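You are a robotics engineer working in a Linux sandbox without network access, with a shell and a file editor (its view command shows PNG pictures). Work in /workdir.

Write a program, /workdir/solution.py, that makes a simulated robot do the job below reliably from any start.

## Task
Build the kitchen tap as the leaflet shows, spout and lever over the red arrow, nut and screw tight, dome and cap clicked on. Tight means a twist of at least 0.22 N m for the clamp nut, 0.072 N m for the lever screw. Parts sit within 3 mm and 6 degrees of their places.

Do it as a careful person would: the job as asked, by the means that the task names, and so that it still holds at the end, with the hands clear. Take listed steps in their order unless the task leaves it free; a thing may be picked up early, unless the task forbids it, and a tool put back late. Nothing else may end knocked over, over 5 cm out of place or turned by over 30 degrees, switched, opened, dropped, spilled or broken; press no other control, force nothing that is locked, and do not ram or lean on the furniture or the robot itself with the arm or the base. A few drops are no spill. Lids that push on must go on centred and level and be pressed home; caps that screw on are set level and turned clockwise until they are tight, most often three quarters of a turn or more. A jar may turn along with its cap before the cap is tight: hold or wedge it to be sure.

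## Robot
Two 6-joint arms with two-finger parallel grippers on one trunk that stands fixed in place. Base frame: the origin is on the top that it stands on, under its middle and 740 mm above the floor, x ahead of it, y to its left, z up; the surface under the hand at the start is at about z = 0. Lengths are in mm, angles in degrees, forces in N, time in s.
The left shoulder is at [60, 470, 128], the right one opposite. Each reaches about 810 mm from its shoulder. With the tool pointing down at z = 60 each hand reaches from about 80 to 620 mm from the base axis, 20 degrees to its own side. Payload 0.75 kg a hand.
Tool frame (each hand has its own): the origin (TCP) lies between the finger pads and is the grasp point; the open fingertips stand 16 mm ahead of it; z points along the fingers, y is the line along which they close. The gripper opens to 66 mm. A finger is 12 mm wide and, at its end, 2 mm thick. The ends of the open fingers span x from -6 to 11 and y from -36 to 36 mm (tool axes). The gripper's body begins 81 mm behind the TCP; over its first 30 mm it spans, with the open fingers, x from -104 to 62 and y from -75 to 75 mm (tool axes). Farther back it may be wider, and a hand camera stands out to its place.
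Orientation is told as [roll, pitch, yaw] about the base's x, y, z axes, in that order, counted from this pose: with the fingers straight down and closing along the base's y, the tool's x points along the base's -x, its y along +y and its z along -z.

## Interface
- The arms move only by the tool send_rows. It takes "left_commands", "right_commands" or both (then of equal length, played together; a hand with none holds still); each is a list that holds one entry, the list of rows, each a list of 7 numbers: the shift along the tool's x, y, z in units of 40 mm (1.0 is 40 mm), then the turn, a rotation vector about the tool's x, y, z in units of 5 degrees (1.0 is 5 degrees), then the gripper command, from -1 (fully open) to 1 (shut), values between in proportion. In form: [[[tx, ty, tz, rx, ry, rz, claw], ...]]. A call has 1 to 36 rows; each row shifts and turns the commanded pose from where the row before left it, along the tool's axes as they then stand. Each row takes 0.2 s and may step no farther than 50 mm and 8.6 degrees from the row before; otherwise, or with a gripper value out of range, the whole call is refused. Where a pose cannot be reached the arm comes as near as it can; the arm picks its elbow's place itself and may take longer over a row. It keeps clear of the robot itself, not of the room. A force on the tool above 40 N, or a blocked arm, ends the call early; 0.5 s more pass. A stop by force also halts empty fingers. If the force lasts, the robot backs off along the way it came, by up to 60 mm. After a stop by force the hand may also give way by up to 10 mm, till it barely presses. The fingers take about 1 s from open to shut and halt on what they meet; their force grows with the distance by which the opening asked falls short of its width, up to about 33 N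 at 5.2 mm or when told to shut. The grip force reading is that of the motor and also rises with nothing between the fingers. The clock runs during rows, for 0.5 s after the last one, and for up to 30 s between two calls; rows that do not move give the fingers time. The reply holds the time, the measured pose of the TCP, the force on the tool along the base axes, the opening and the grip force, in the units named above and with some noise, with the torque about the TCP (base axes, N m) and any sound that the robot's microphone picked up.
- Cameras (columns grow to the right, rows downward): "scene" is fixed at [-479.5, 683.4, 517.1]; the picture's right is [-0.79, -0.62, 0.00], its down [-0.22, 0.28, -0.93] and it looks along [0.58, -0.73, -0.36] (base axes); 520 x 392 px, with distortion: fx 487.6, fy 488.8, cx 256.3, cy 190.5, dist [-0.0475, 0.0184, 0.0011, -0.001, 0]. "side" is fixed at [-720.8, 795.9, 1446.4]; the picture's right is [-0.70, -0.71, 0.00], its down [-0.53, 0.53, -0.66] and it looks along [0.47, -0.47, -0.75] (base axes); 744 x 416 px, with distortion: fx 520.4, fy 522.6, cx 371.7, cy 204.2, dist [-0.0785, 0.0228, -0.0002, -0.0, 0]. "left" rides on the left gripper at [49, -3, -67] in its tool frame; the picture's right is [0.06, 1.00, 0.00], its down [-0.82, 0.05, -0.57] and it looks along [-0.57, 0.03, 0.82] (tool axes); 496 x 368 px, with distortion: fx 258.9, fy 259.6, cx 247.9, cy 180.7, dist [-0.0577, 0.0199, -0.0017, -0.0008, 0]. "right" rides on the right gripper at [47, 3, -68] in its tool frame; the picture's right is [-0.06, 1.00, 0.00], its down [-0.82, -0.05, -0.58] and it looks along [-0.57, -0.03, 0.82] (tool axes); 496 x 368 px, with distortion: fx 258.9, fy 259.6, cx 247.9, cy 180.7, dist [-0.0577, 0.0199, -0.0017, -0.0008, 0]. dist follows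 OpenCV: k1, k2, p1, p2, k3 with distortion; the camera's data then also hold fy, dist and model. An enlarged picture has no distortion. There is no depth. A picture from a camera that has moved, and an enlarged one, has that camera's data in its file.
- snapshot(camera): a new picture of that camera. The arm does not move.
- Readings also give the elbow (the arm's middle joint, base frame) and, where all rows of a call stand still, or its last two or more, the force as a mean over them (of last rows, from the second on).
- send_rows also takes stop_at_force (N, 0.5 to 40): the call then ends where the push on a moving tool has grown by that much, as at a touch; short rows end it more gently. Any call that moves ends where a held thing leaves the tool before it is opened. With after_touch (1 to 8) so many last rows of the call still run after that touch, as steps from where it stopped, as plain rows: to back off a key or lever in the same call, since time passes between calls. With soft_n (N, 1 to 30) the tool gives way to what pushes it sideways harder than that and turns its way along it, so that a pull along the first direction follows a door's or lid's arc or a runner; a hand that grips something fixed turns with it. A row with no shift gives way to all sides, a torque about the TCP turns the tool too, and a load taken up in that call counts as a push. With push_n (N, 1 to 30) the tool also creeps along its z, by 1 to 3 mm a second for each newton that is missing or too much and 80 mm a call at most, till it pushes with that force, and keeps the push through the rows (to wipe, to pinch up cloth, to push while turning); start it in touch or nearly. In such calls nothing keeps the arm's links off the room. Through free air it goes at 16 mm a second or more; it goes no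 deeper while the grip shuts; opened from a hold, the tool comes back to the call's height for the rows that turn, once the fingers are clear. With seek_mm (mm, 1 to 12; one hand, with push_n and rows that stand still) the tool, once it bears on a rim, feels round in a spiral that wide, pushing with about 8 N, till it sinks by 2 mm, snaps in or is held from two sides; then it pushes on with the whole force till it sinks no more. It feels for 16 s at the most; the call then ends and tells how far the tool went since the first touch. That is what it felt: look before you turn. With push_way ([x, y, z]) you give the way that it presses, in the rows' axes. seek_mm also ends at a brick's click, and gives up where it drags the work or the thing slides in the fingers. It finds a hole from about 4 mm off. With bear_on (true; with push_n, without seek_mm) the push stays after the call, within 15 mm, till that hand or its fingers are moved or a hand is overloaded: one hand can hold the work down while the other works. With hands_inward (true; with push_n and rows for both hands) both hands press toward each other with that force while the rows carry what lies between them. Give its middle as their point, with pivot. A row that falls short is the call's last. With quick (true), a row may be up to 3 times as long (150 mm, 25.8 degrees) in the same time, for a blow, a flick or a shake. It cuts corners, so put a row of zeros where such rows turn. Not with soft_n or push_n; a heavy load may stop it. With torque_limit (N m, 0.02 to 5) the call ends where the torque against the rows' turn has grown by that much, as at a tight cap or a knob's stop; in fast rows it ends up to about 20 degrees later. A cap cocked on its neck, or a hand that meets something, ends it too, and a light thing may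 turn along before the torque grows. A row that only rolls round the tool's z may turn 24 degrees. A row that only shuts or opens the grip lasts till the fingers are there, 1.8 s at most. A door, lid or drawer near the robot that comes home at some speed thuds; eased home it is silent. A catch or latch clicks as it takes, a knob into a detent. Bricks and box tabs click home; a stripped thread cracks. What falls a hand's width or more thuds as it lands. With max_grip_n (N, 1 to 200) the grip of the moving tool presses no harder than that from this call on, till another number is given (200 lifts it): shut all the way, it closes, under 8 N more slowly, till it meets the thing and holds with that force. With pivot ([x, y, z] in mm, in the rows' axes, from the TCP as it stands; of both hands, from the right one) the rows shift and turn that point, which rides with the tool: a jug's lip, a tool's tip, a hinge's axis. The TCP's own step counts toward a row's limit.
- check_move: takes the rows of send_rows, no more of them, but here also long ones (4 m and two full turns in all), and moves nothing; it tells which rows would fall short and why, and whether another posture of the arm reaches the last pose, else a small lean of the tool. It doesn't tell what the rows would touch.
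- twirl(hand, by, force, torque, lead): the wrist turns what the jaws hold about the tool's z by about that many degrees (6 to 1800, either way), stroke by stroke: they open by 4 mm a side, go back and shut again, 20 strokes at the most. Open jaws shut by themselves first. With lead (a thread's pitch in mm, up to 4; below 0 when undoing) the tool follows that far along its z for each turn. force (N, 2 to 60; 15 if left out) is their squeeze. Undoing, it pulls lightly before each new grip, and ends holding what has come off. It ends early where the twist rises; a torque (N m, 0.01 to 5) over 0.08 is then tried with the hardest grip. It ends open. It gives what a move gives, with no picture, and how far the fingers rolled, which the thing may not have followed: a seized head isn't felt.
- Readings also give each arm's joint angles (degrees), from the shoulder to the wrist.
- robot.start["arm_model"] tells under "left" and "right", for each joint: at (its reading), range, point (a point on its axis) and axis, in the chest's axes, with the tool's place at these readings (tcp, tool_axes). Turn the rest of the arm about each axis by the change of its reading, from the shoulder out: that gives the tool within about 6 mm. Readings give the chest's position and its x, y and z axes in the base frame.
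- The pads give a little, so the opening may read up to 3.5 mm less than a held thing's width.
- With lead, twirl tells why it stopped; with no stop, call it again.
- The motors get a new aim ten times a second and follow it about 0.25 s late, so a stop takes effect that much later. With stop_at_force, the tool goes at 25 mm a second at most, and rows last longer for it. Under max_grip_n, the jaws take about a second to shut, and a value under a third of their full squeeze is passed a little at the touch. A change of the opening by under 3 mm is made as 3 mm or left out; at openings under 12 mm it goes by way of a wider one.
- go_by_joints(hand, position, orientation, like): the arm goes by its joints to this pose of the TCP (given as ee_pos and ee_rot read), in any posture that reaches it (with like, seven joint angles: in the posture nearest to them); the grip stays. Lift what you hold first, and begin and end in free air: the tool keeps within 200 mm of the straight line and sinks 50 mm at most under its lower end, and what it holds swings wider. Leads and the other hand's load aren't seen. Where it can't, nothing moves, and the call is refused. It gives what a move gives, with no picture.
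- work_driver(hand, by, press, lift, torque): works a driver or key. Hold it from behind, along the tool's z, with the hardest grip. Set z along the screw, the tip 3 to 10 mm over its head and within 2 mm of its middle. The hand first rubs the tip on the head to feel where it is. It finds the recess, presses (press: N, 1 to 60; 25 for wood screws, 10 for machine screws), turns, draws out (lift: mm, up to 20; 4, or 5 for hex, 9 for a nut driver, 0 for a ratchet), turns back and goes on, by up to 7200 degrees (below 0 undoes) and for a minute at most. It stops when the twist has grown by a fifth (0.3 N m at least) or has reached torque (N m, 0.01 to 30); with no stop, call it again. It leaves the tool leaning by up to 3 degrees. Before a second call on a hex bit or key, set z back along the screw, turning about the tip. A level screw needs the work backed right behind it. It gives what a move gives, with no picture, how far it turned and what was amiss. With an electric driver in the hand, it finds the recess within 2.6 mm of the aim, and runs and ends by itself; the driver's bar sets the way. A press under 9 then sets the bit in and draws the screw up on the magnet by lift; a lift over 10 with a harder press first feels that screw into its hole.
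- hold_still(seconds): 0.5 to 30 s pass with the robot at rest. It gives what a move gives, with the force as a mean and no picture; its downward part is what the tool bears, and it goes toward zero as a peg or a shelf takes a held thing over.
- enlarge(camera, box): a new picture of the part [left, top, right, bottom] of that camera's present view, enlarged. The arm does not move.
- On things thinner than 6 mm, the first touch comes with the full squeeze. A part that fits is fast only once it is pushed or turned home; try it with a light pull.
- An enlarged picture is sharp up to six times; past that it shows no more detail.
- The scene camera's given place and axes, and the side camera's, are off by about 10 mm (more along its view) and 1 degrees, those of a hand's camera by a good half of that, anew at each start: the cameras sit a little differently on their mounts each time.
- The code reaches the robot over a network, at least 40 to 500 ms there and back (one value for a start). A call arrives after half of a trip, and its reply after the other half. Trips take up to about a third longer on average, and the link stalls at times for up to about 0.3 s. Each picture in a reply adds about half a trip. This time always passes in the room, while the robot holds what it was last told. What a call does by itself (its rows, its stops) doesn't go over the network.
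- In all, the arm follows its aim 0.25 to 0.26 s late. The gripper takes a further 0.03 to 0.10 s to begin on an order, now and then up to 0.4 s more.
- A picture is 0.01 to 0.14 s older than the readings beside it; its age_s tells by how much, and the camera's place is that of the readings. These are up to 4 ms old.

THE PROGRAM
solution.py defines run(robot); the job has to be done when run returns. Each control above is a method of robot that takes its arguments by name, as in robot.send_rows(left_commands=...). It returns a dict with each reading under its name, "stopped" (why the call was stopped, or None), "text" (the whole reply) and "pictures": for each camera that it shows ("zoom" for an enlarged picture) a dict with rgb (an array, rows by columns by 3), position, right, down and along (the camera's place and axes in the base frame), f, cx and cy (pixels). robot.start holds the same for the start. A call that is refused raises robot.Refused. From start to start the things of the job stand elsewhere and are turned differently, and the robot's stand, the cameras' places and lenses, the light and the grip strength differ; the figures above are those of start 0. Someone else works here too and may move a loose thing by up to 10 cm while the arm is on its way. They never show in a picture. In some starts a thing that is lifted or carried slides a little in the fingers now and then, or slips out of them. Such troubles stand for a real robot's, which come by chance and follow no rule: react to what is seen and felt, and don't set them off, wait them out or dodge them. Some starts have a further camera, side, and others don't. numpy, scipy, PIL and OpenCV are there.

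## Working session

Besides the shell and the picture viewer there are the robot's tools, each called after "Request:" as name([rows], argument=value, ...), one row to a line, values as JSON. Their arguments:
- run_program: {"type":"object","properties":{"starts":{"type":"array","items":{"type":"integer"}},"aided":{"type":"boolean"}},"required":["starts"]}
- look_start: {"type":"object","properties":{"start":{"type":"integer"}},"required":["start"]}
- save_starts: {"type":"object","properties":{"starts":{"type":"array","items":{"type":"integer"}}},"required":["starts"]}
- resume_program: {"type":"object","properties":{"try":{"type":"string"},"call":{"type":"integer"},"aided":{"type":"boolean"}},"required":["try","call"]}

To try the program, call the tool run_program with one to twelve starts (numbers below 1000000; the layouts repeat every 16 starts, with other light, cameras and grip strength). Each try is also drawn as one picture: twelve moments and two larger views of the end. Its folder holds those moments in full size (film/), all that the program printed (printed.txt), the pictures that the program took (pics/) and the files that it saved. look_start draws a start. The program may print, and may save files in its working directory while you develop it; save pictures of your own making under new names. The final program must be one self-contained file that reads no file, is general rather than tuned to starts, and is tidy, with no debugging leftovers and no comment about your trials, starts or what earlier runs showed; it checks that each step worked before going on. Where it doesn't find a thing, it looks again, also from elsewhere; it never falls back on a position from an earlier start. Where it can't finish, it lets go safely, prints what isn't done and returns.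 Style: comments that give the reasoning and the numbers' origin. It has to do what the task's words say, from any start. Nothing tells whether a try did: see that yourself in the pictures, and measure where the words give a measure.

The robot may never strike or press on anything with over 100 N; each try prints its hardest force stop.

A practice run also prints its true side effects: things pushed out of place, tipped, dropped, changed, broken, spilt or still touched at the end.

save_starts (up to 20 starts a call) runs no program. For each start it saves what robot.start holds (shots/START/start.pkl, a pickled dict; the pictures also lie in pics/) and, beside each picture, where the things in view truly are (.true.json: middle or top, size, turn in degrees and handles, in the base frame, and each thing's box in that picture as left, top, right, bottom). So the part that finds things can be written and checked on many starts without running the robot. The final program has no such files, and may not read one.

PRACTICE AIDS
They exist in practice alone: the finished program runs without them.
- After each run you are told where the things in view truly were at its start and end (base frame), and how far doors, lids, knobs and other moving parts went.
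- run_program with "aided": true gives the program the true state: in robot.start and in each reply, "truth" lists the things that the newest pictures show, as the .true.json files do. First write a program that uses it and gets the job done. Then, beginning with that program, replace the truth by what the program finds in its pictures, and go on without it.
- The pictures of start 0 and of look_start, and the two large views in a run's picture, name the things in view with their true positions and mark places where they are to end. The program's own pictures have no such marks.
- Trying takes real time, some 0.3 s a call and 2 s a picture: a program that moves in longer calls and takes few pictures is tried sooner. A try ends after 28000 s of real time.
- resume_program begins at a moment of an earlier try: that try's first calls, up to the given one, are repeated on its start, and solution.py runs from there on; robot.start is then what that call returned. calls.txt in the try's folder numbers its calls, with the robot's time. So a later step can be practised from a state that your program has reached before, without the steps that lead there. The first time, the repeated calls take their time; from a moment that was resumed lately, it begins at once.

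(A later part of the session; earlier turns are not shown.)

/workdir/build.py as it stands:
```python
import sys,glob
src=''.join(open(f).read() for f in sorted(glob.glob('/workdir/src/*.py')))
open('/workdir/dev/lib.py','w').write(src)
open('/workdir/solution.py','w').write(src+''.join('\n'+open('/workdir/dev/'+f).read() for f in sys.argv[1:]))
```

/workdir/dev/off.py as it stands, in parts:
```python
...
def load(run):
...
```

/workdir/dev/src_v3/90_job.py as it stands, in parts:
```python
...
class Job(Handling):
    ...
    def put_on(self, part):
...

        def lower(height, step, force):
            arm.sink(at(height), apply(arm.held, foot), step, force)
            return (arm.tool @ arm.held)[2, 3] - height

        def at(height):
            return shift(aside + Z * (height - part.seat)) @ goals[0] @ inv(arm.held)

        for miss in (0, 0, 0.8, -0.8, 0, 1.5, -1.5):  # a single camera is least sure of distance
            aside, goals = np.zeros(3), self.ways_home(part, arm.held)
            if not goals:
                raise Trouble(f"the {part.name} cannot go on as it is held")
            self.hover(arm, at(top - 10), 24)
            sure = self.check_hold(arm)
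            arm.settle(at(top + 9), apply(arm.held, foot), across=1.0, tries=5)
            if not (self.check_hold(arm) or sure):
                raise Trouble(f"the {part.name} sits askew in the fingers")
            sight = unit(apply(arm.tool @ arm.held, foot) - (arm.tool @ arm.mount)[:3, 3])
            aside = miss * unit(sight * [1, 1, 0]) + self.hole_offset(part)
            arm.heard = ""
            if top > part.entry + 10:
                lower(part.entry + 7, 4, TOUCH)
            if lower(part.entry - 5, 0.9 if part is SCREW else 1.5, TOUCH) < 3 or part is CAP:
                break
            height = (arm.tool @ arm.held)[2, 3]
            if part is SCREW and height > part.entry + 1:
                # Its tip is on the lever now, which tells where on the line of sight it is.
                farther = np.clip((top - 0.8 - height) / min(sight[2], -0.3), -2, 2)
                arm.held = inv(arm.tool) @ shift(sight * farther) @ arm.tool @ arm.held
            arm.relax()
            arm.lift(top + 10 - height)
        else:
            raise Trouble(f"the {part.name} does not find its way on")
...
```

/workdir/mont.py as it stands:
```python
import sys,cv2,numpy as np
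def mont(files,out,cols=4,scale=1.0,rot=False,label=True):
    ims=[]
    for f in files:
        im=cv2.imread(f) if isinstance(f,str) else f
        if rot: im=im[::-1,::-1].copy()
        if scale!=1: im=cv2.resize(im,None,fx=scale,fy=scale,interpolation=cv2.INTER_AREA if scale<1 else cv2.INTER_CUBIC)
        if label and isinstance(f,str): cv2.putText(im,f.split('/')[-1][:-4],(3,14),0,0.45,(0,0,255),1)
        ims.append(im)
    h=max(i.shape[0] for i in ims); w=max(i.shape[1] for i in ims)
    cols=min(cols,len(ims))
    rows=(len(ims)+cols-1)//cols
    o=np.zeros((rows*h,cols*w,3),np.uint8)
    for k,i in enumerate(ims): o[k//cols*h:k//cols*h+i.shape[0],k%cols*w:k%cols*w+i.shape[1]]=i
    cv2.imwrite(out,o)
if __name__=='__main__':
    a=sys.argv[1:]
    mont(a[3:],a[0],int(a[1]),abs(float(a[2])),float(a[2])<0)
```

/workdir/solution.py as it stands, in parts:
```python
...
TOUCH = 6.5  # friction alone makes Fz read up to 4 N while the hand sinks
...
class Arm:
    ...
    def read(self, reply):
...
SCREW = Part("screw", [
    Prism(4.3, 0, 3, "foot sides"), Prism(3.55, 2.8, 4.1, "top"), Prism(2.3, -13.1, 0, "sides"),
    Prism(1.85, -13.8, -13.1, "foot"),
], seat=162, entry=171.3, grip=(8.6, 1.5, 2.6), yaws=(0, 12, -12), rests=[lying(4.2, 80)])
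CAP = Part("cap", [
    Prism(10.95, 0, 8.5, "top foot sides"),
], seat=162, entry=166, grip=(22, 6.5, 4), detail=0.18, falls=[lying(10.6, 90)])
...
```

```bash
cd /workdir && grep " X\|STIR\|>>" runs/061_start224/trace.txt | cut -c1-230
```

```text
 858.3  X0 down est [ -0.2  -0.7 153.5] F [-1. -8.  8.] w 7.7 true ([230.0, 60.0, 163.0], 64.0, 0, [154.0, 172.0]) lever ([229.0, 94.0, 153.0], 91.0, 0, [144.0, 162.0]) v 3
 877.8  X1 down est [ -1.5  -0.1 156.1] F [ 1. -6.  7.] w 7.7 true ([229.0, 61.0, 166.0], 64.0, 1, [157.0, 175.0]) lever ([229.0, 93.0, 151.0], 91.0, 4, [138.0, 164.0]) v 7
 888.6  STIR [np.float64(156.1), np.float64(156.1), np.float64(156.1), np.float64(156.1), np.float64(156.1), np.float64(156.1), np.float64(156.1), np.float64(156.1), np.float64(156.1), np.float64(156.1), np.float64(156.1), np.floa
 888.6  X1 stirred est [ -1.5   0.  156.2] F [0. 0. 5.] w 7.7 true ([229.0, 61.0, 166.0], 64.0, 1, [157.0, 175.0]) lever ([229.0, 93.0, 151.0], 91.0, 4, [138.0, 164.0]) v 8
 908.0  X2 down est [ -0.   -1.4 155.8] F [ 0. -6.  8.] w 7.7 true ([230.0, 59.0, 166.0], 64.0, 2, [157.0, 175.0]) lever ([230.0, 93.0, 152.0], 91.0, 2, [141.0, 163.0]) v 12
 915.7  STIR [np.float64(155.8), np.float64(155.8), np.float64(155.8), np.float64(155.8), np.float64(155.8), np.float64(155.8), np.float64(155.8), np.float64(155.8), np.float64(155.8), np.float64(155.8), np.float64(153.4)]
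 915.7  X2 stirred est [ -0.8  -1.3 153.4] F [ 0. 12.  0.] w 7.9 true ([230.0, 60.0, 163.0], 64.0, 1, [154.0, 173.0]) lever ([230.0, 94.0, 153.0], 91.0, 0, [144.0, 162.0]) v 13
 936.5  X3 down est [  0.4   0.1 156.6] F [-1. -8. 11.] w 7.7 true ([231.0, 61.0, 166.0], 64.0, 1, [157.0, 175.0]) lever ([229.0, 93.0, 151.0], 91.0, 4, [138.0, 164.0]) v 17
 947.2  STIR [np.float64(156.6), np.float64(156.6), np.float64(156.6), np.float64(156.6), np.float64(156.6), np.float64(156.6), np.float64(156.6), np.float64(156.6), np.float64(156.6), np.float64(156.6), np.float64(156.6), np.floa
 947.2  X3 stirred est [  0.5   0.2 156.6] F [0. 1. 5.] w 7.7 true ([231.0, 61.0, 166.0], 64.0, 1, [157.0, 175.0]) lever ([230.0, 93.0, 151.0], 91.0, 4, [138.0, 164.0]) v 18
 962.0  X4 down est [ -1.3  -0.5 161.1] F [ 0. -9.  8.] w 7.7 true ([228.0, 60.0, 171.0], 65.0, 9, [161.0, 180.0]) lever ([229.0, 94.0, 153.0], 91.0, 0, [144.0, 162.0]) v 22
 978.3  X5 down est [  0.5  -1.4 160.9] F [ 0. -8.  9.] w 7.7 true ([230.0, 58.0, 171.0], 64.0, 11, [161.0, 181.0]) lever ([229.0, 94.0, 153.0], 91.0, 0, [144.0, 162.0]) v 26
 996.1  X6 down est [ -0.8   0.7 159.5] F [-0. -5.  8.] w 7.7 true ([229.0, 60.0, 171.0], 64.0, 20, [160.0, 181.0]) lever ([229.0, 94.0, 153.0], 91.0, 0, [144.0, 162.0]) v 30
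1013.6  X7 down est [ -1.2  -1.4 159.1] F [ 1. -6.  9.] w 7.7 true ([228.0, 57.0, 171.0], 66.0, 26, [160.0, 181.0]) lever ([229.0, 94.0, 153.0], 91.0, 0, [144.0, 162.0]) v 34
1030.5  XNone down est [ -1.1  -1.9 158.8] F [ 0. -7.  8.] w 7.7 true ([227.0, 57.0, 170.0], 67.0, 32, [160.0, 181.0]) lever ([229.0, 94.0, 153.0], 91.0, 0, [144.0, 162.0]) v 38
1051.2  XNone down est [  1.3  -0.8 156.3] F [ 1. -6.  7.] w 7.7 true ([228.0, 57.0, 169.0], 72.0, 48, [159.0, 179.0]) lever ([229.0, 93.0, 155.0], 91.0, 4, [143.0, 167.0]) v 42
1062.0  STIR [np.float64(156.3), np.float64(156.1), np.float64(154.1), np.float64(154.0), np.float64(154.0), np.float64(154.0), np.float64(154.0), np.float64(153.9), np.float64(154.0), np.float64(154.2), np.float64(154.1), np.floa
1062.0  XNone stirred est [  1.1  -0.6 154. ] F [ 2. -5.  7.] w 7.7 true ([227.0, 56.0, 168.0], 80.0, 60, [158.0, 177.0]) lever ([229.0, 93.0, 154.0], 91.0, 2, [143.0, 164.0]) v 43
```

```bash
cd /workdir && python3 - <<'EOF'
p='src/90_job.py'; s=open(p).read()
old='''            if lower(part.entry - 5, 0.9 if part is SCREW else 1.5, TOUCH) < 3 or part is CAP:
                break
'''
new='''            if lower(part.entry - 5, pace, TOUCH) < short or part is CAP:
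                break
'''
assert s.count(old)==1; s=s.replace(old,new)
old='''        for miss in (0, 0, 0.8, -0.8, 0, 1.5, -1.5):'''
new='''        # Stopped on a rim, a part is 5 mm short, less what the pads give. The screw would keel over if let go there.
        pace, short = (0.9, 1.9) if part is SCREW else (1.5, 3)
        for miss in (0, 0, 0.8, -0.8, 0, 1.5, -1.5):'''
assert s.count(old)==1; s=s.replace(old,new)
open(p,'w').write(s)
EOF
python3 build.py && python3 -c "import ast;ast.parse(open('solution.py').read())" && diff solution.py dev/clean_v3.py.txt; awk 'length>125' solution.py | wc -l; cp solution.py dev/clean_v4.py.txt; rm -rf dev/src_v4; cp -r src dev/src_v4; md5sum solution.py
```

```text
2145,2146d2144
<         # Stopped on a rim, a part is 5 mm short, less what the pads give. The screw would keel over if let go there.
<         pace, short = (0.9, 1.9) if part is SCREW else (1.5, 3)
2161c2159
<             if lower(part.entry - 5, pace, TOUCH) < short or part is CAP:
---
>             if lower(part.entry - 5, 0.9 if part is SCREW else 1.5, TOUCH) < 3 or part is CAP:
0
bab702f4862c94bee0ea0c613affe7f9  solution.py
```

Request:
run_program(starts=[244,245,246,247,248,249,250,251,252,253])

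```text
start 244: the program ran to its end; ended at 1686 s after 1052 calls; force stops 0; side effects: none; picture: runs/062_start244/film.png
truly, at the start (base frame, mm): base ring middle [98.0, 230.0, 5.0], turned 92.0 degrees; tap spout middle [349.0, 307.0, 28.0], turned -32.0 degrees; slip ring middle [215.0, 270.0, 15.0], turned -90.0 degrees; tap cartridge middle [193.0, 91.0, 33.0], turned -93.0 degrees; tap lever middle [295.0, -158.0, 9.0], turned 119.0 degrees; clamp nut middle [149.0, -127.0, 7.0], turned -101.0 degrees; dome cover middle [57.0, -249.0, 12.0], turned 126.0 degrees; lever cap middle [369.0, -105.0, 5.0], turned 169.0 degrees; cross screwdriver middle [409.0, -234.0, 106.0], turned 92.0 degrees; leaflet middle [611.0, 69.0, 133.0], turned -86.0 degrees
truly, at the end (base frame, mm): base ring middle [280.0, 11.0, 55.0], turned -29.0 degrees; tap spout middle [280.0, 94.0, 101.0], turned -90.0 degrees; slip ring middle [280.0, 11.0, 109.0], turned -54.0 degrees; tap cartridge middle [280.0, 9.0, 124.0], turned -90.0 degrees; tap lever middle [280.0, 44.0, 153.0], turned -90.0 degrees; clamp nut middle [280.0, 10.0, 122.0], turned -72.0 degrees; dome cover middle [280.0, 10.0, 124.0], turned -117.0 degrees; lever cap middle [280.0, 10.0, 167.0], turned -93.0 degrees; cross screwdriver middle [409.0, -234.0, 106.0], turned 92.0 degrees
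The tap is built; the clamp nut bore 0.334 N m and the screw bore 0.107 N m.

start 245: the program ran to its end; ended at 1403 s after 1232 calls; force stops 0; side effects: none; picture: runs/062_start245/film.png
truly, at the start (base frame, mm): base ring middle [145.0, 248.0, 5.0], turned -130.0 degrees; tap spout middle [409.0, 275.0, 43.0], turned -77.0 degrees; slip ring middle [265.0, 270.0, 15.0], turned -90.0 degrees; tap cartridge middle [255.0, -251.0, 33.0], turned -59.0 degrees; tap lever middle [383.0, -240.0, 7.0], turned 83.0 degrees; clamp nut middle [446.0, -4.0, 7.0], turned 159.0 degrees; dome cover middle [195.0, -57.0, 12.0], turned 98.0 degrees; lever screw middle [237.0, -166.0, 3.0], turned 173.0 degrees; lever cap middle [204.0, -339.0, 5.0], turned -2.0 degrees; cross screwdriver middle [459.0, -235.0, 106.0], turned 92.0 degrees; leaflet middle [638.0, 114.0, 133.0], turned -97.0 degrees
truly, at the end (base frame, mm): base ring middle [331.0, 10.0, 55.0], turned -27.0 degrees; tap spout middle [330.0, 94.0, 101.0], turned -90.0 degrees; slip ring middle [330.0, 11.0, 109.0], turned -46.0 degrees; tap cartridge middle [330.0, 9.0, 124.0], turned -94.0 degrees; tap lever middle [330.0, 43.0, 153.0], turned -89.0 degrees; clamp nut middle [330.0, 10.0, 122.0], turned -82.0 degrees; dome cover middle [330.0, 10.0, 124.0], turned 59.0 degrees; lever cap middle [330.0, 10.0, 167.0], turned -33.0 degrees; cross screwdriver middle [459.0, -235.0, 106.0], turned 92.0 degrees
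On the way: the spout has turned (1x); the clamp nut slipped out of the fingers (1x); the fingers slid off the screw (1x); the cap is not between the fingers (1x)
The tap is built; the clamp nut bore 0.472 N m and the screw bore 0.093 N m.

start 246: the program ran to its end; ended at 1646 s after 1257 calls; force stops 0; side effects: none; picture: runs/062_start246/film.png
truly, at the start (base frame, mm): base ring middle [119.0, 128.0, 5.0], turned -38.0 degrees; tap spout middle [425.0, 263.0, 28.0], turned -81.0 degrees; slip ring middle [270.0, 319.0, 15.0], turned -88.0 degrees; tap cartridge middle [249.0, -169.0, 33.0], turned 174.0 degrees; tap lever middle [90.0, -310.0, 7.0], turned -64.0 degrees; clamp nut middle [416.0, -362.0, 7.0], turned 153.0 degrees; dome cover middle [568.0, -224.0, 12.0], turned -119.0 degrees; lever screw middle [276.0, 205.0, 3.0], turned 160.0 degrees; lever cap middle [330.0, 178.0, 5.0], turned -17.0 degrees; cross screwdriver middle [459.0, -185.0, 106.0], turned 92.0 degrees; leaflet middle [616.0, 127.0, 133.0], turned -96.0 degrees
truly, at the end (base frame, mm): base ring middle [330.0, 60.0, 55.0], turned -21.0 degrees; tap spout middle [331.0, 144.0, 101.0], turned -91.0 degrees; slip ring middle [330.0, 60.0, 109.0], turned 91.0 degrees; tap cartridge middle [330.0, 59.0, 124.0], turned -94.0 degrees; tap lever middle [329.0, 93.0, 153.0], turned -89.0 degrees; clamp nut middle [330.0, 60.0, 122.0], turned 164.0 degrees; dome cover middle [330.0, 60.0, 124.0], turned -60.0 degrees; lever screw middle [330.0, 60.0, 157.0], turned -149.0 degrees; lever cap middle [330.0, 60.0, 167.0], turned -166.0 degrees; cross screwdriver middle [459.0, -185.0, 106.0], turned 92.0 degrees
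The tap is built; the clamp nut bore 0.457 N m and the screw bore 0.090 N m.

start 247: the program ran to its end; ended at 1454 s after 1078 calls; force stops 0; side effects: none; picture: runs/062_start247/film.png
truly, at the start (base frame, mm): base ring middle [422.0, 100.0, 5.0], turned 107.0 degrees; tap spout middle [340.0, 263.0, 43.0], turned -90.0 degrees; slip ring middle [215.0, 270.0, 15.0], turned -90.0 degrees; tap cartridge middle [117.0, -25.0, 33.0], turned -177.0 degrees; tap lever middle [497.0, -147.0, 7.0], turned 73.0 degrees; clamp nut middle [276.0, -249.0, 7.0], turned 71.0 degrees; dome cover middle [145.0, -238.0, 12.0], turned -166.0 degrees; lever screw middle [429.0, -336.0, 3.0], turned 94.0 degrees; lever cap middle [399.0, -21.0, 5.0], turned 118.0 degrees; cross screwdriver middle [409.0, -235.0, 106.0], turned 92.0 degrees; leaflet middle [588.0, 155.0, 133.0], turned -86.0 degrees
truly, at the end (base frame, mm): base ring middle [280.0, 10.0, 55.0], turned -27.0 degrees; tap spout middle [281.0, 94.0, 101.0], turned -90.0 degrees; slip ring middle [280.0, 11.0, 109.0], turned -45.0 degrees; tap cartridge middle [280.0, 8.0, 124.0], turned -91.0 degrees; tap lever middle [280.0, 44.0, 153.0], turned -91.0 degrees; clamp nut middle [280.0, 10.0, 122.0], turned 46.0 degrees; dome cover middle [280.0, 10.0, 124.0], turned -38.0 degrees; lever cap middle [280.0, 10.0, 167.0], turned -62.0 degrees; cross screwdriver middle [409.0, -235.0, 106.0], turned 92.0 degrees
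On the way: the dome is not where it was (1x); the fingers slid off the screw (1x)
The tap is built; the clamp nut bore 0.360 N m and the screw bore 0.112 N m.

start 248: the program ran to its end; ended at 1433 s after 1059 calls; force stops 0; side effects: none; picture: runs/062_start248/film.png
truly, at the start (base frame, mm): base ring middle [185.0, 371.0, 5.0], turned -116.0 degrees; tap spout middle [333.0, 209.0, 28.0], turned 90.0 degrees; slip ring middle [215.0, 270.0, 15.0], turned -90.0 degrees; tap cartridge middle [161.0, 48.0, 33.0], turned 1.0 degrees; tap lever middle [264.0, -418.0, 7.0], turned 121.0 degrees; clamp nut middle [282.0, -297.0, 7.0], turned -177.0 degrees; dome cover middle [118.0, -218.0, 12.0], turned -14.0 degrees; lever screw middle [276.0, -121.0, 3.0], turned -121.0 degrees; lever cap middle [222.0, -132.0, 5.0], turned 86.0 degrees; cross screwdriver middle [409.0, -234.0, 106.0], turned 92.0 degrees; leaflet middle [577.0, 125.0, 133.0], turned -81.0 degrees
truly, at the end (base frame, mm): base ring middle [280.0, 10.0, 55.0], turned -121.0 degrees; tap spout middle [280.0, 94.0, 101.0], turned -90.0 degrees; slip ring middle [280.0, 11.0, 109.0], turned -44.0 degrees; tap cartridge middle [280.0, 9.0, 124.0], turned -90.0 degrees; tap lever middle [280.0, 44.0, 153.0], turned -90.0 degrees; clamp nut middle [280.0, 10.0, 122.0], turned 139.0 degrees; dome cover middle [280.0, 10.0, 124.0], turned 118.0 degrees; lever screw middle [280.0, 10.0, 157.0], turned -147.0 degrees; lever cap middle [280.0, 11.0, 167.0], turned 148.0 degrees; cross screwdriver middle [409.0, -234.0, 106.0], turned 92.0 degrees
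The tap is built; the clamp nut bore 0.359 N m and the screw bore 0.106 N m.

start 249: the program ran to its end; ended at 1477 s after 1236 calls; force stops 0; side effects: none; picture: runs/062_start249/film.png
truly, at the start (base frame, mm): base ring middle [292.0, 344.0, 5.0], turned -173.0 degrees; tap spout middle [343.0, 175.0, 28.0], turned 99.0 degrees; slip ring middle [210.0, 318.0, 15.0], turned -96.0 degrees; tap cartridge middle [132.0, 116.0, 33.0], turned 13.0 degrees; tap lever middle [260.0, -262.0, 7.0], turned 161.0 degrees; clamp nut middle [175.0, -65.0, 7.0], turned -102.0 degrees; dome cover middle [155.0, -220.0, 12.0], turned 180.0 degrees; lever screw middle [113.0, 9.0, 3.0], turned -95.0 degrees; lever cap middle [493.0, -64.0, 5.0], turned -9.0 degrees; cross screwdriver middle [409.0, -184.0, 106.0], turned 92.0 degrees; leaflet middle [550.0, 300.0, 133.0], turned -81.0 degrees
truly, at the end (base frame, mm): base ring middle [279.0, 60.0, 55.0], turned -121.0 degrees; tap spout middle [279.0, 144.0, 101.0], turned -90.0 degrees; slip ring middle [280.0, 61.0, 109.0], turned -52.0 degrees; tap cartridge middle [280.0, 59.0, 124.0], turned -92.0 degrees; tap lever middle [281.0, 94.0, 153.0], turned -92.0 degrees; clamp nut middle [280.0, 60.0, 122.0], turned 18.0 degrees; dome cover middle [280.0, 60.0, 124.0], turned -147.0 degrees; lever screw middle [280.0, 60.0, 157.0], turned -177.0 degrees; lever cap middle [280.0, 61.0, 167.0], turned -168.0 degrees; cross screwdriver middle [411.0, -188.0, 106.0], turned 112.0 degrees; leaflet middle [550.0, 300.0, 133.0], turned -81.0 degrees
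On the way: the base ring slipped out of the fingers (1x); the lever slipped out of the fingers (1x); the lever lies where neither hand can take it (1x); the fingers slid off the screw (1x); the cap is not where it was (1x)
The tap is built; the clamp nut bore 0.376 N m and the screw bore 0.103 N m.

start 250: the program ran to its end; ended at 1489 s after 1258 calls; force stops 0; side effects: none; picture: runs/062_start250/film.png
truly, at the start (base frame, mm): base ring middle [82.0, 176.0, 5.0], turned -64.0 degrees; tap spout middle [417.0, 39.0, 28.0], turned 97.0 degrees; slip ring middle [215.0, 270.0, 15.0], turned -90.0 degrees; tap cartridge middle [303.0, -216.0, 33.0], turned 23.0 degrees; tap lever middle [49.0, -270.0, 7.0], turned -100.0 degrees; clamp nut middle [72.0, -114.0, 7.0], turned 96.0 degrees; dome cover middle [503.0, -299.0, 12.0], turned -162.0 degrees; lever screw middle [306.0, -267.0, 3.0], turned -46.0 degrees; lever cap middle [357.0, -112.0, 5.0], turned -165.0 degrees; cross screwdriver middle [409.0, -234.0, 106.0], turned 92.0 degrees; leaflet middle [606.0, 30.0, 133.0], turned -93.0 degrees
truly, at the end (base frame, mm): base ring middle [280.0, 9.0, 55.0], turned 153.0 degrees; tap spout middle [281.0, 94.0, 101.0], turned -91.0 degrees; slip ring middle [280.0, 11.0, 109.0], turned 152.0 degrees; tap cartridge middle [280.0, 9.0, 124.0], turned -92.0 degrees; tap lever middle [281.0, 44.0, 153.0], turned -92.0 degrees; clamp nut middle [280.0, 10.0, 122.0], turned 137.0 degrees; dome cover middle [280.0, 10.0, 124.0], turned -43.0 degrees; lever cap middle [280.0, 11.0, 167.0], turned -74.0 degrees; cross screwdriver middle [409.0, -234.0, 106.0], turned 92.0 degrees
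On the way: the clamp nut is not between the fingers (1x)
The tap is built; the clamp nut bore 0.320 N m and the screw bore 0.088 N m.

start 251: the program ran to its end; ended at 1507 s after 1106 calls; force stops 0; side effects: none; picture: runs/062_start251/film.png
truly, at the start (base frame, mm): base ring middle [137.0, 196.0, 5.0], turned 17.0 degrees; tap spout middle [280.0, 373.0, 43.0], turned -114.0 degrees; slip ring middle [165.0, 320.0, 15.0], turned -90.0 degrees; tap cartridge middle [328.0, 216.0, 33.0], turned -160.0 degrees; tap lever middle [94.0, -293.0, 7.0], turned 159.0 degrees; clamp nut middle [341.0, 22.0, 7.0], turned 124.0 degrees; dome cover middle [100.0, -11.0, 12.0], turned -22.0 degrees; lever screw middle [447.0, -108.0, 3.0], turned 2.0 degrees; lever cap middle [520.0, -71.0, 5.0], turned -133.0 degrees; cross screwdriver middle [359.0, -185.0, 106.0], turned 92.0 degrees; leaflet middle [531.0, 196.0, 133.0], turned -84.0 degrees
truly, at the end (base frame, mm): base ring middle [230.0, 59.0, 55.0], turned -135.0 degrees; tap spout middle [230.0, 144.0, 101.0], turned -90.0 degrees; slip ring middle [230.0, 61.0, 109.0], turned -60.0 degrees; tap cartridge middle [230.0, 58.0, 124.0], turned -91.0 degrees; tap lever middle [230.0, 94.0, 153.0], turned -90.0 degrees; clamp nut middle [230.0, 60.0, 122.0], turned 77.0 degrees; dome cover middle [230.0, 60.0, 124.0], turned -48.0 degrees; lever screw middle [230.0, 60.0, 157.0], turned -142.0 degrees; lever cap middle [230.0, 60.0, 167.0], turned -132.0 degrees; cross screwdriver middle [359.0, -185.0, 106.0], turned 92.0 degrees; leaflet middle [531.0, 196.0, 133.0], turned -84.0 degrees
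On the way: the spout has turned (1x)
The tap is built; the clamp nut bore 0.322 N m and the screw bore 0.104 N m.

start 252: the program ran to its end; ended at 1407 s after 1017 calls; force stops 0; side effects: none; picture: runs/062_start252/film.png
truly, at the start (base frame, mm): base ring middle [155.0, 192.0, 5.0], turned 0.0 degrees; tap spout middle [340.0, 263.0, 43.0], turned -90.0 degrees; slip ring middle [215.0, 270.0, 15.0], turned -90.0 degrees; tap cartridge middle [426.0, 117.0, 33.0], turned 22.0 degrees; tap lever middle [397.0, -16.0, 7.0], turned 29.0 degrees; clamp nut middle [366.0, -356.0, 7.0], turned -152.0 degrees; dome cover middle [217.0, -118.0, 12.0], turned 3.0 degrees; lever screw middle [195.0, -7.0, 3.0], turned 70.0 degrees; lever cap middle [345.0, -255.0, 5.0], turned -147.0 degrees; cross screwdriver middle [409.0, -235.0, 106.0], turned 92.0 degrees; leaflet middle [597.0, 130.0, 133.0], turned -83.0 degrees
truly, at the end (base frame, mm): base ring middle [280.0, 10.0, 55.0], turned -105.0 degrees; tap spout middle [278.0, 93.0, 101.0], turned -89.0 degrees; slip ring middle [279.0, 11.0, 109.0], turned -42.0 degrees; tap cartridge middle [280.0, 8.0, 124.0], turned -91.0 degrees; tap lever middle [281.0, 44.0, 153.0], turned -91.0 degrees; clamp nut middle [280.0, 10.0, 122.0], turned -12.0 degrees; dome cover middle [280.0, 10.0, 124.0], turned 33.0 degrees; lever cap middle [280.0, 10.0, 167.0], turned 156.0 degrees; cross screwdriver middle [409.0, -235.0, 106.0], turned 92.0 degrees
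On the way: the spout has turned (1x)
The tap is built; the clamp nut bore 0.355 N m and the screw bore 0.111 N m.

start 253: the program ran to its end; ended at 1488 s after 1212 calls; force stops 0; side effects: none; picture: runs/062_start253/film.png
truly, at the start (base frame, mm): base ring middle [297.0, 250.0, 5.0], turned 124.0 degrees; tap spout middle [400.0, 134.0, 28.0], turned 97.0 degrees; slip ring middle [215.0, 270.0, 15.0], turned -90.0 degrees; tap cartridge middle [483.0, -234.0, 33.0], turned 167.0 degrees; tap lever middle [298.0, -121.0, 9.0], turned 133.0 degrees; clamp nut middle [513.0, -104.0, 7.0], turned -47.0 degrees; dome cover middle [168.0, -186.0, 12.0], turned 150.0 degrees; lever screw middle [190.0, 36.0, 3.0], turned -28.0 degrees; lever cap middle [224.0, -369.0, 5.0], turned -132.0 degrees; cross screwdriver middle [409.0, -235.0, 106.0], turned 92.0 degrees; leaflet middle [580.0, 179.0, 133.0], turned -97.0 degrees
truly, at the end (base frame, mm): base ring middle [280.0, 10.0, 55.0], turned -101.0 degrees; tap spout middle [280.0, 94.0, 101.0], turned -90.0 degrees; slip ring middle [280.0, 11.0, 109.0], turned -59.0 degrees; tap cartridge middle [280.0, 8.0, 124.0], turned -91.0 degrees; tap lever middle [280.0, 44.0, 153.0], turned -91.0 degrees; clamp nut middle [280.0, 10.0, 122.0], turned -136.0 degrees; dome cover middle [280.0, 10.0, 124.0], turned -143.0 degrees; lever screw middle [280.0, 10.0, 157.0], turned 156.0 degrees; lever cap middle [279.0, 10.0, 167.0], turned -94.0 degrees; cross screwdriver middle [409.0, -235.0, 106.0], turned 92.0 degrees; leaflet middle [580.0, 179.0, 133.0], turned -97.0 degrees
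The tap is built; the clamp nut bore 0.395 N m and the screw bore 0.109 N m.
```

```bash
cd /workdir; python3 - <<'EOF'
import glob,os,json
fs=sorted([f for f in glob.glob('runs/062_start249/pics/*.png') if not os.path.basename(f).startswith('000')],key=lambda f:int(os.path.basename(f).split('_')[0]))
calls=[l.split() for l in open('runs/062_start249/calls.txt') if 'enlarge' in l]
for i,(f,c) in enumerate(zip(fs,calls)):
    j=json.load(open(f[:-3]+'json'))
    if 640<float(c[1])<1000: print(i,c[0],c[1],os.path.basename(f),j['position'],round(j['f']))
EOF
```

```text
137 570 674.9 615_zoom.png [147.5, -13.4, 286.9] 1085
138 574 683.2 620_zoom.png [114.9, -200.6, 151.3] 601
139 585 694.9 631_zoom.png [110.7, -201.1, 128.2] 443
140 587 699.7 633_zoom.png [146.3, -87.5, 142.7] 448
141 601 720.2 648_zoom.png [120.8, -40.1, 166.2] 621
142 611 730.7 658_zoom.png [122.4, -39.6, 125.4] 396
143 613 736.8 660_zoom.png [253.5, 97.7, 263.2] 393
144 615 738.5 662_zoom.png [254.3, 98.8, 259.7] 394
145 642 762.1 690_zoom.png [161.9, 167.1, 253.9] 908
146 646 769.0 694_zoom.png [182.6, -232.0, 144.1] 475
147 658 781.4 706_zoom.png [176.8, -230.3, 121.0] 421
148 664 790.1 712_zoom.png [214.1, -217.7, 383.4] 247
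149 665 790.2 713_zoom.png [214.2, -217.6, 383.9] 543
150 666 790.3 714_zoom.png [214.3, -217.6, 384.1] 542
151 667 790.4 715_zoom.png [214.3, -217.5, 384.1] 541
152 668 790.6 716_zoom.png [214.3, -217.5, 384.2] 540
153 670 794.7 718_zoom.png [472.9, -189.5, 313.6] 566
154 672 799.6 721_zoom.png [513.0, -140.1, 280.3] 518
155 677 808.5 726_zoom.png [434.7, -191.9, 376.7] 247
156 678 808.6 727_zoom.png [434.7, -191.9, 376.4] 543
157 679 808.7 728_zoom.png [434.7, -191.9, 376.3] 542
158 680 808.8 729_zoom.png [434.7, -192.0, 376.4] 541
159 681 808.9 730_zoom.png [434.7, -192.1, 376.6] 540
160 683 813.3 732_zoom.png [347.0, -192.1, 304.1] 551
161 685 816.2 734_zoom.png [299.3, -198.8, 281.7] 518
162 703 848.5 753_zoom.png [394.9, -186.4, 366.9] 247
163 704 848.6 754_zoom.png [394.9, -186.4, 367.6] 543
164 705 848.7 755_zoom.png [394.9, -186.4, 367.9] 542
165 706 848.9 756_zoom.png [394.9, -186.4, 367.9] 541
166 707 849.0 757_zoom.png [394.9, -186.4, 367.9] 540
167 709 852.5 759_zoom.png [151.6, -302.2, 275.1] 507
168 711 858.9 761_zoom.png [133.1, -336.1, 166.3] 661
169 741 900.4 792_zoom.png [167.7, -39.8, 370.4] 247
170 742 900.6 793_zoom.png [167.7, -39.9, 370.8] 543
171 743 900.7 794_zoom.png [167.3, -39.9, 370.7] 542
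172 744 900.8 795_zoom.png [167.4, -40.0, 370.8] 541
173 745 900.9 796_zoom.png [167.4, -40.0, 370.8] 540
174 747 903.2 798_zoom.png [155.5, -43.6, 302.6] 541
175 751 914.1 802_zoom.png [162.9, 14.8, 152.6] 676
176 763 926.1 814_zoom.png [163.3, 17.9, 112.7] 362
177 765 930.2 816_zoom.png [274.8, 108.4, 255.4] 357
178 771 935.0 823_zoom.png [274.8, 107.2, 253.8] 359
179 795 956.0 847_zoom.png [310.2, 214.2, 287.8] 513
180 797 960.6 849_zoom.png [182.3, 52.6, 127.6] 1189
181 809 972.1 861_zoom.png [183.2, 55.3, 93.9] 1184
182 811 978.4 863_zoom.png [117.7, 142.6, 105.9] 1184
```

View /workdir/runs/062_start249/film.png

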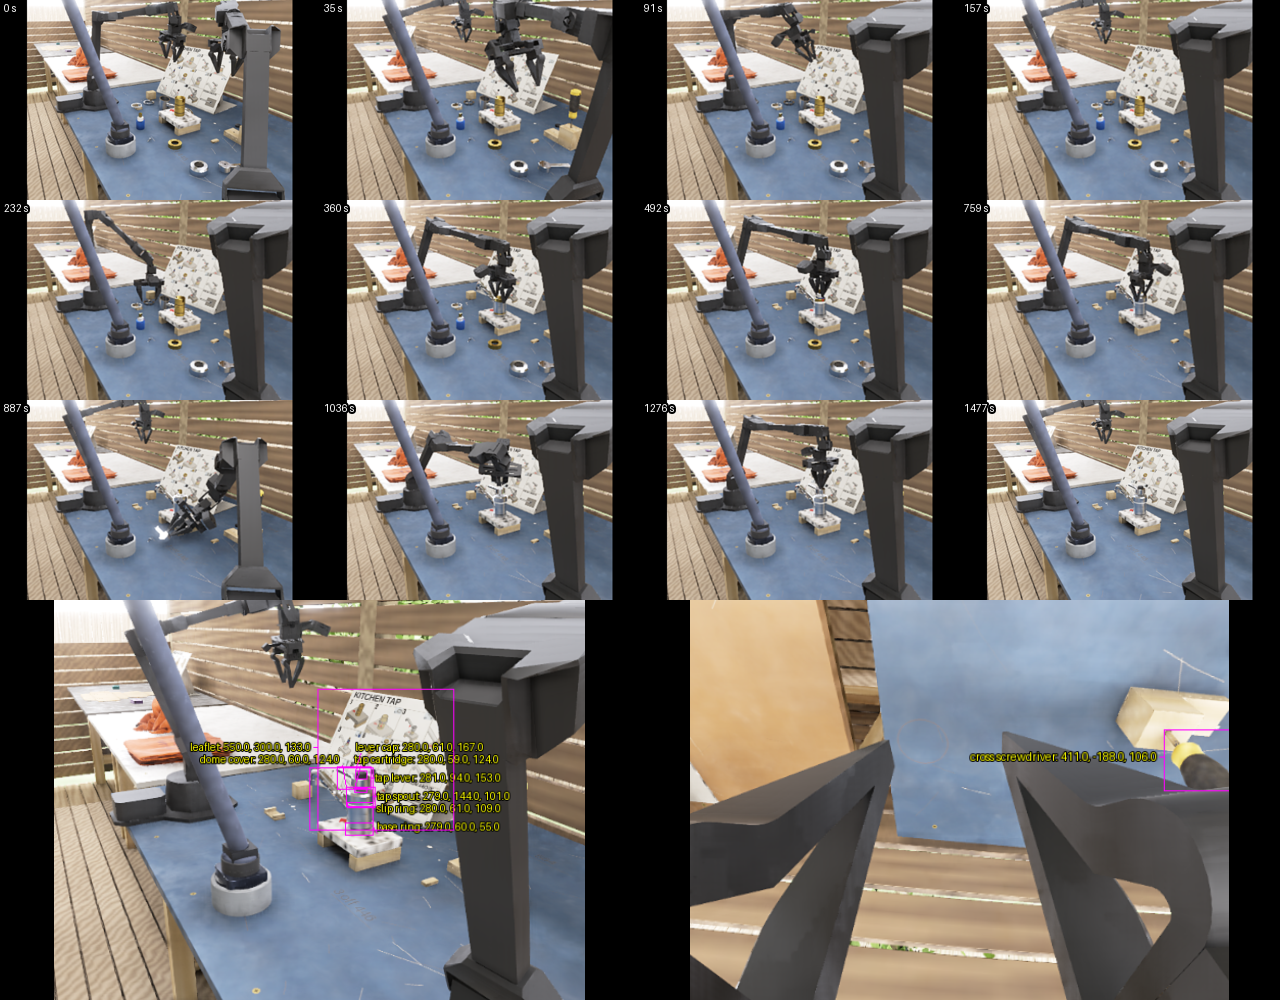

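```bash
cd /workdir && cat > dev/pm.py <<'EOF'
"""pm.py RUN cols scale idx.. : own pictures of a clean run -> v/a.png"""
import glob,os,cv2,sys
sys.path.insert(0,'dev')
from mont import mont
run='runs/'+sys.argv[1]
fs=sorted([f for f in glob.glob(run+'/pics/*.png') if not os.path.basename(f).startswith('000')],key=lambda f:int(os.path.basename(f).split('_')[0]))
calls=[l.split() for l in open(run+'/calls.txt') if 'enlarge' in l]
ims=[]
for i in map(int,sys.argv[4:]):
    im=cv2.resize(cv2.imread(fs[i]),(496,368)); cv2.putText(im,f'{i} #{calls[i][0]} {calls[i][1]}s',(3,20),0,.7,(0,0,255),2); ims.append(im)
mont(ims,'v/a.png',int(sys.argv[2]),float(sys.argv[3]))
EOF
python3 dev/pm.py 062_start249 4 .8 146 147 148 153 154 155 160 161 162 167 168 174; sed -n 655,712p runs/062_start249/calls.txt | awk '{printf "%s:%s:%s ",$1,$2,substr($4,1,1)}'
```

```text
655:778.2:s 656:779.8:s 657:781.4:s 658:781.4:e 659:784.3:s 660:785.0:s 661:786.4:s 662:788.0:s 663:790.0:s 664:790.1:e 665:790.2:e 666:790.3:e 667:790.4:e 668:790.6:e 669:794.6:s 670:794.7:e 671:799.5:s 672:799.6:e 673:803.4:s 674:804.6:s 675:806.8:s 676:808.4:s 677:808.5:e 678:808.6:e 679:808.7:e 680:808.8:e 681:808.9:e 682:813.3:s 683:813.3:e 684:816.1:s 685:816.2:e 686:826.4:s 687:828.0:s 688:830.1:s 689:831.1:s 690:831.9:s 691:832.7:s 692:833.5:s 693:834.3:s 694:835.0:s 695:835.8:s 696:836.7:s 697:837.5:s 698:838.3:s 699:842.1:s 700:842.9:g 701:845.7:s 702:848.5:s 703:848.5:e 704:848.6:e 705:848.7:e 706:848.9:e 707:849.0:e 708:852.4:s 709:852.5:e 710:858.9:s 711:858.9:e 712:860.4:s 
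```

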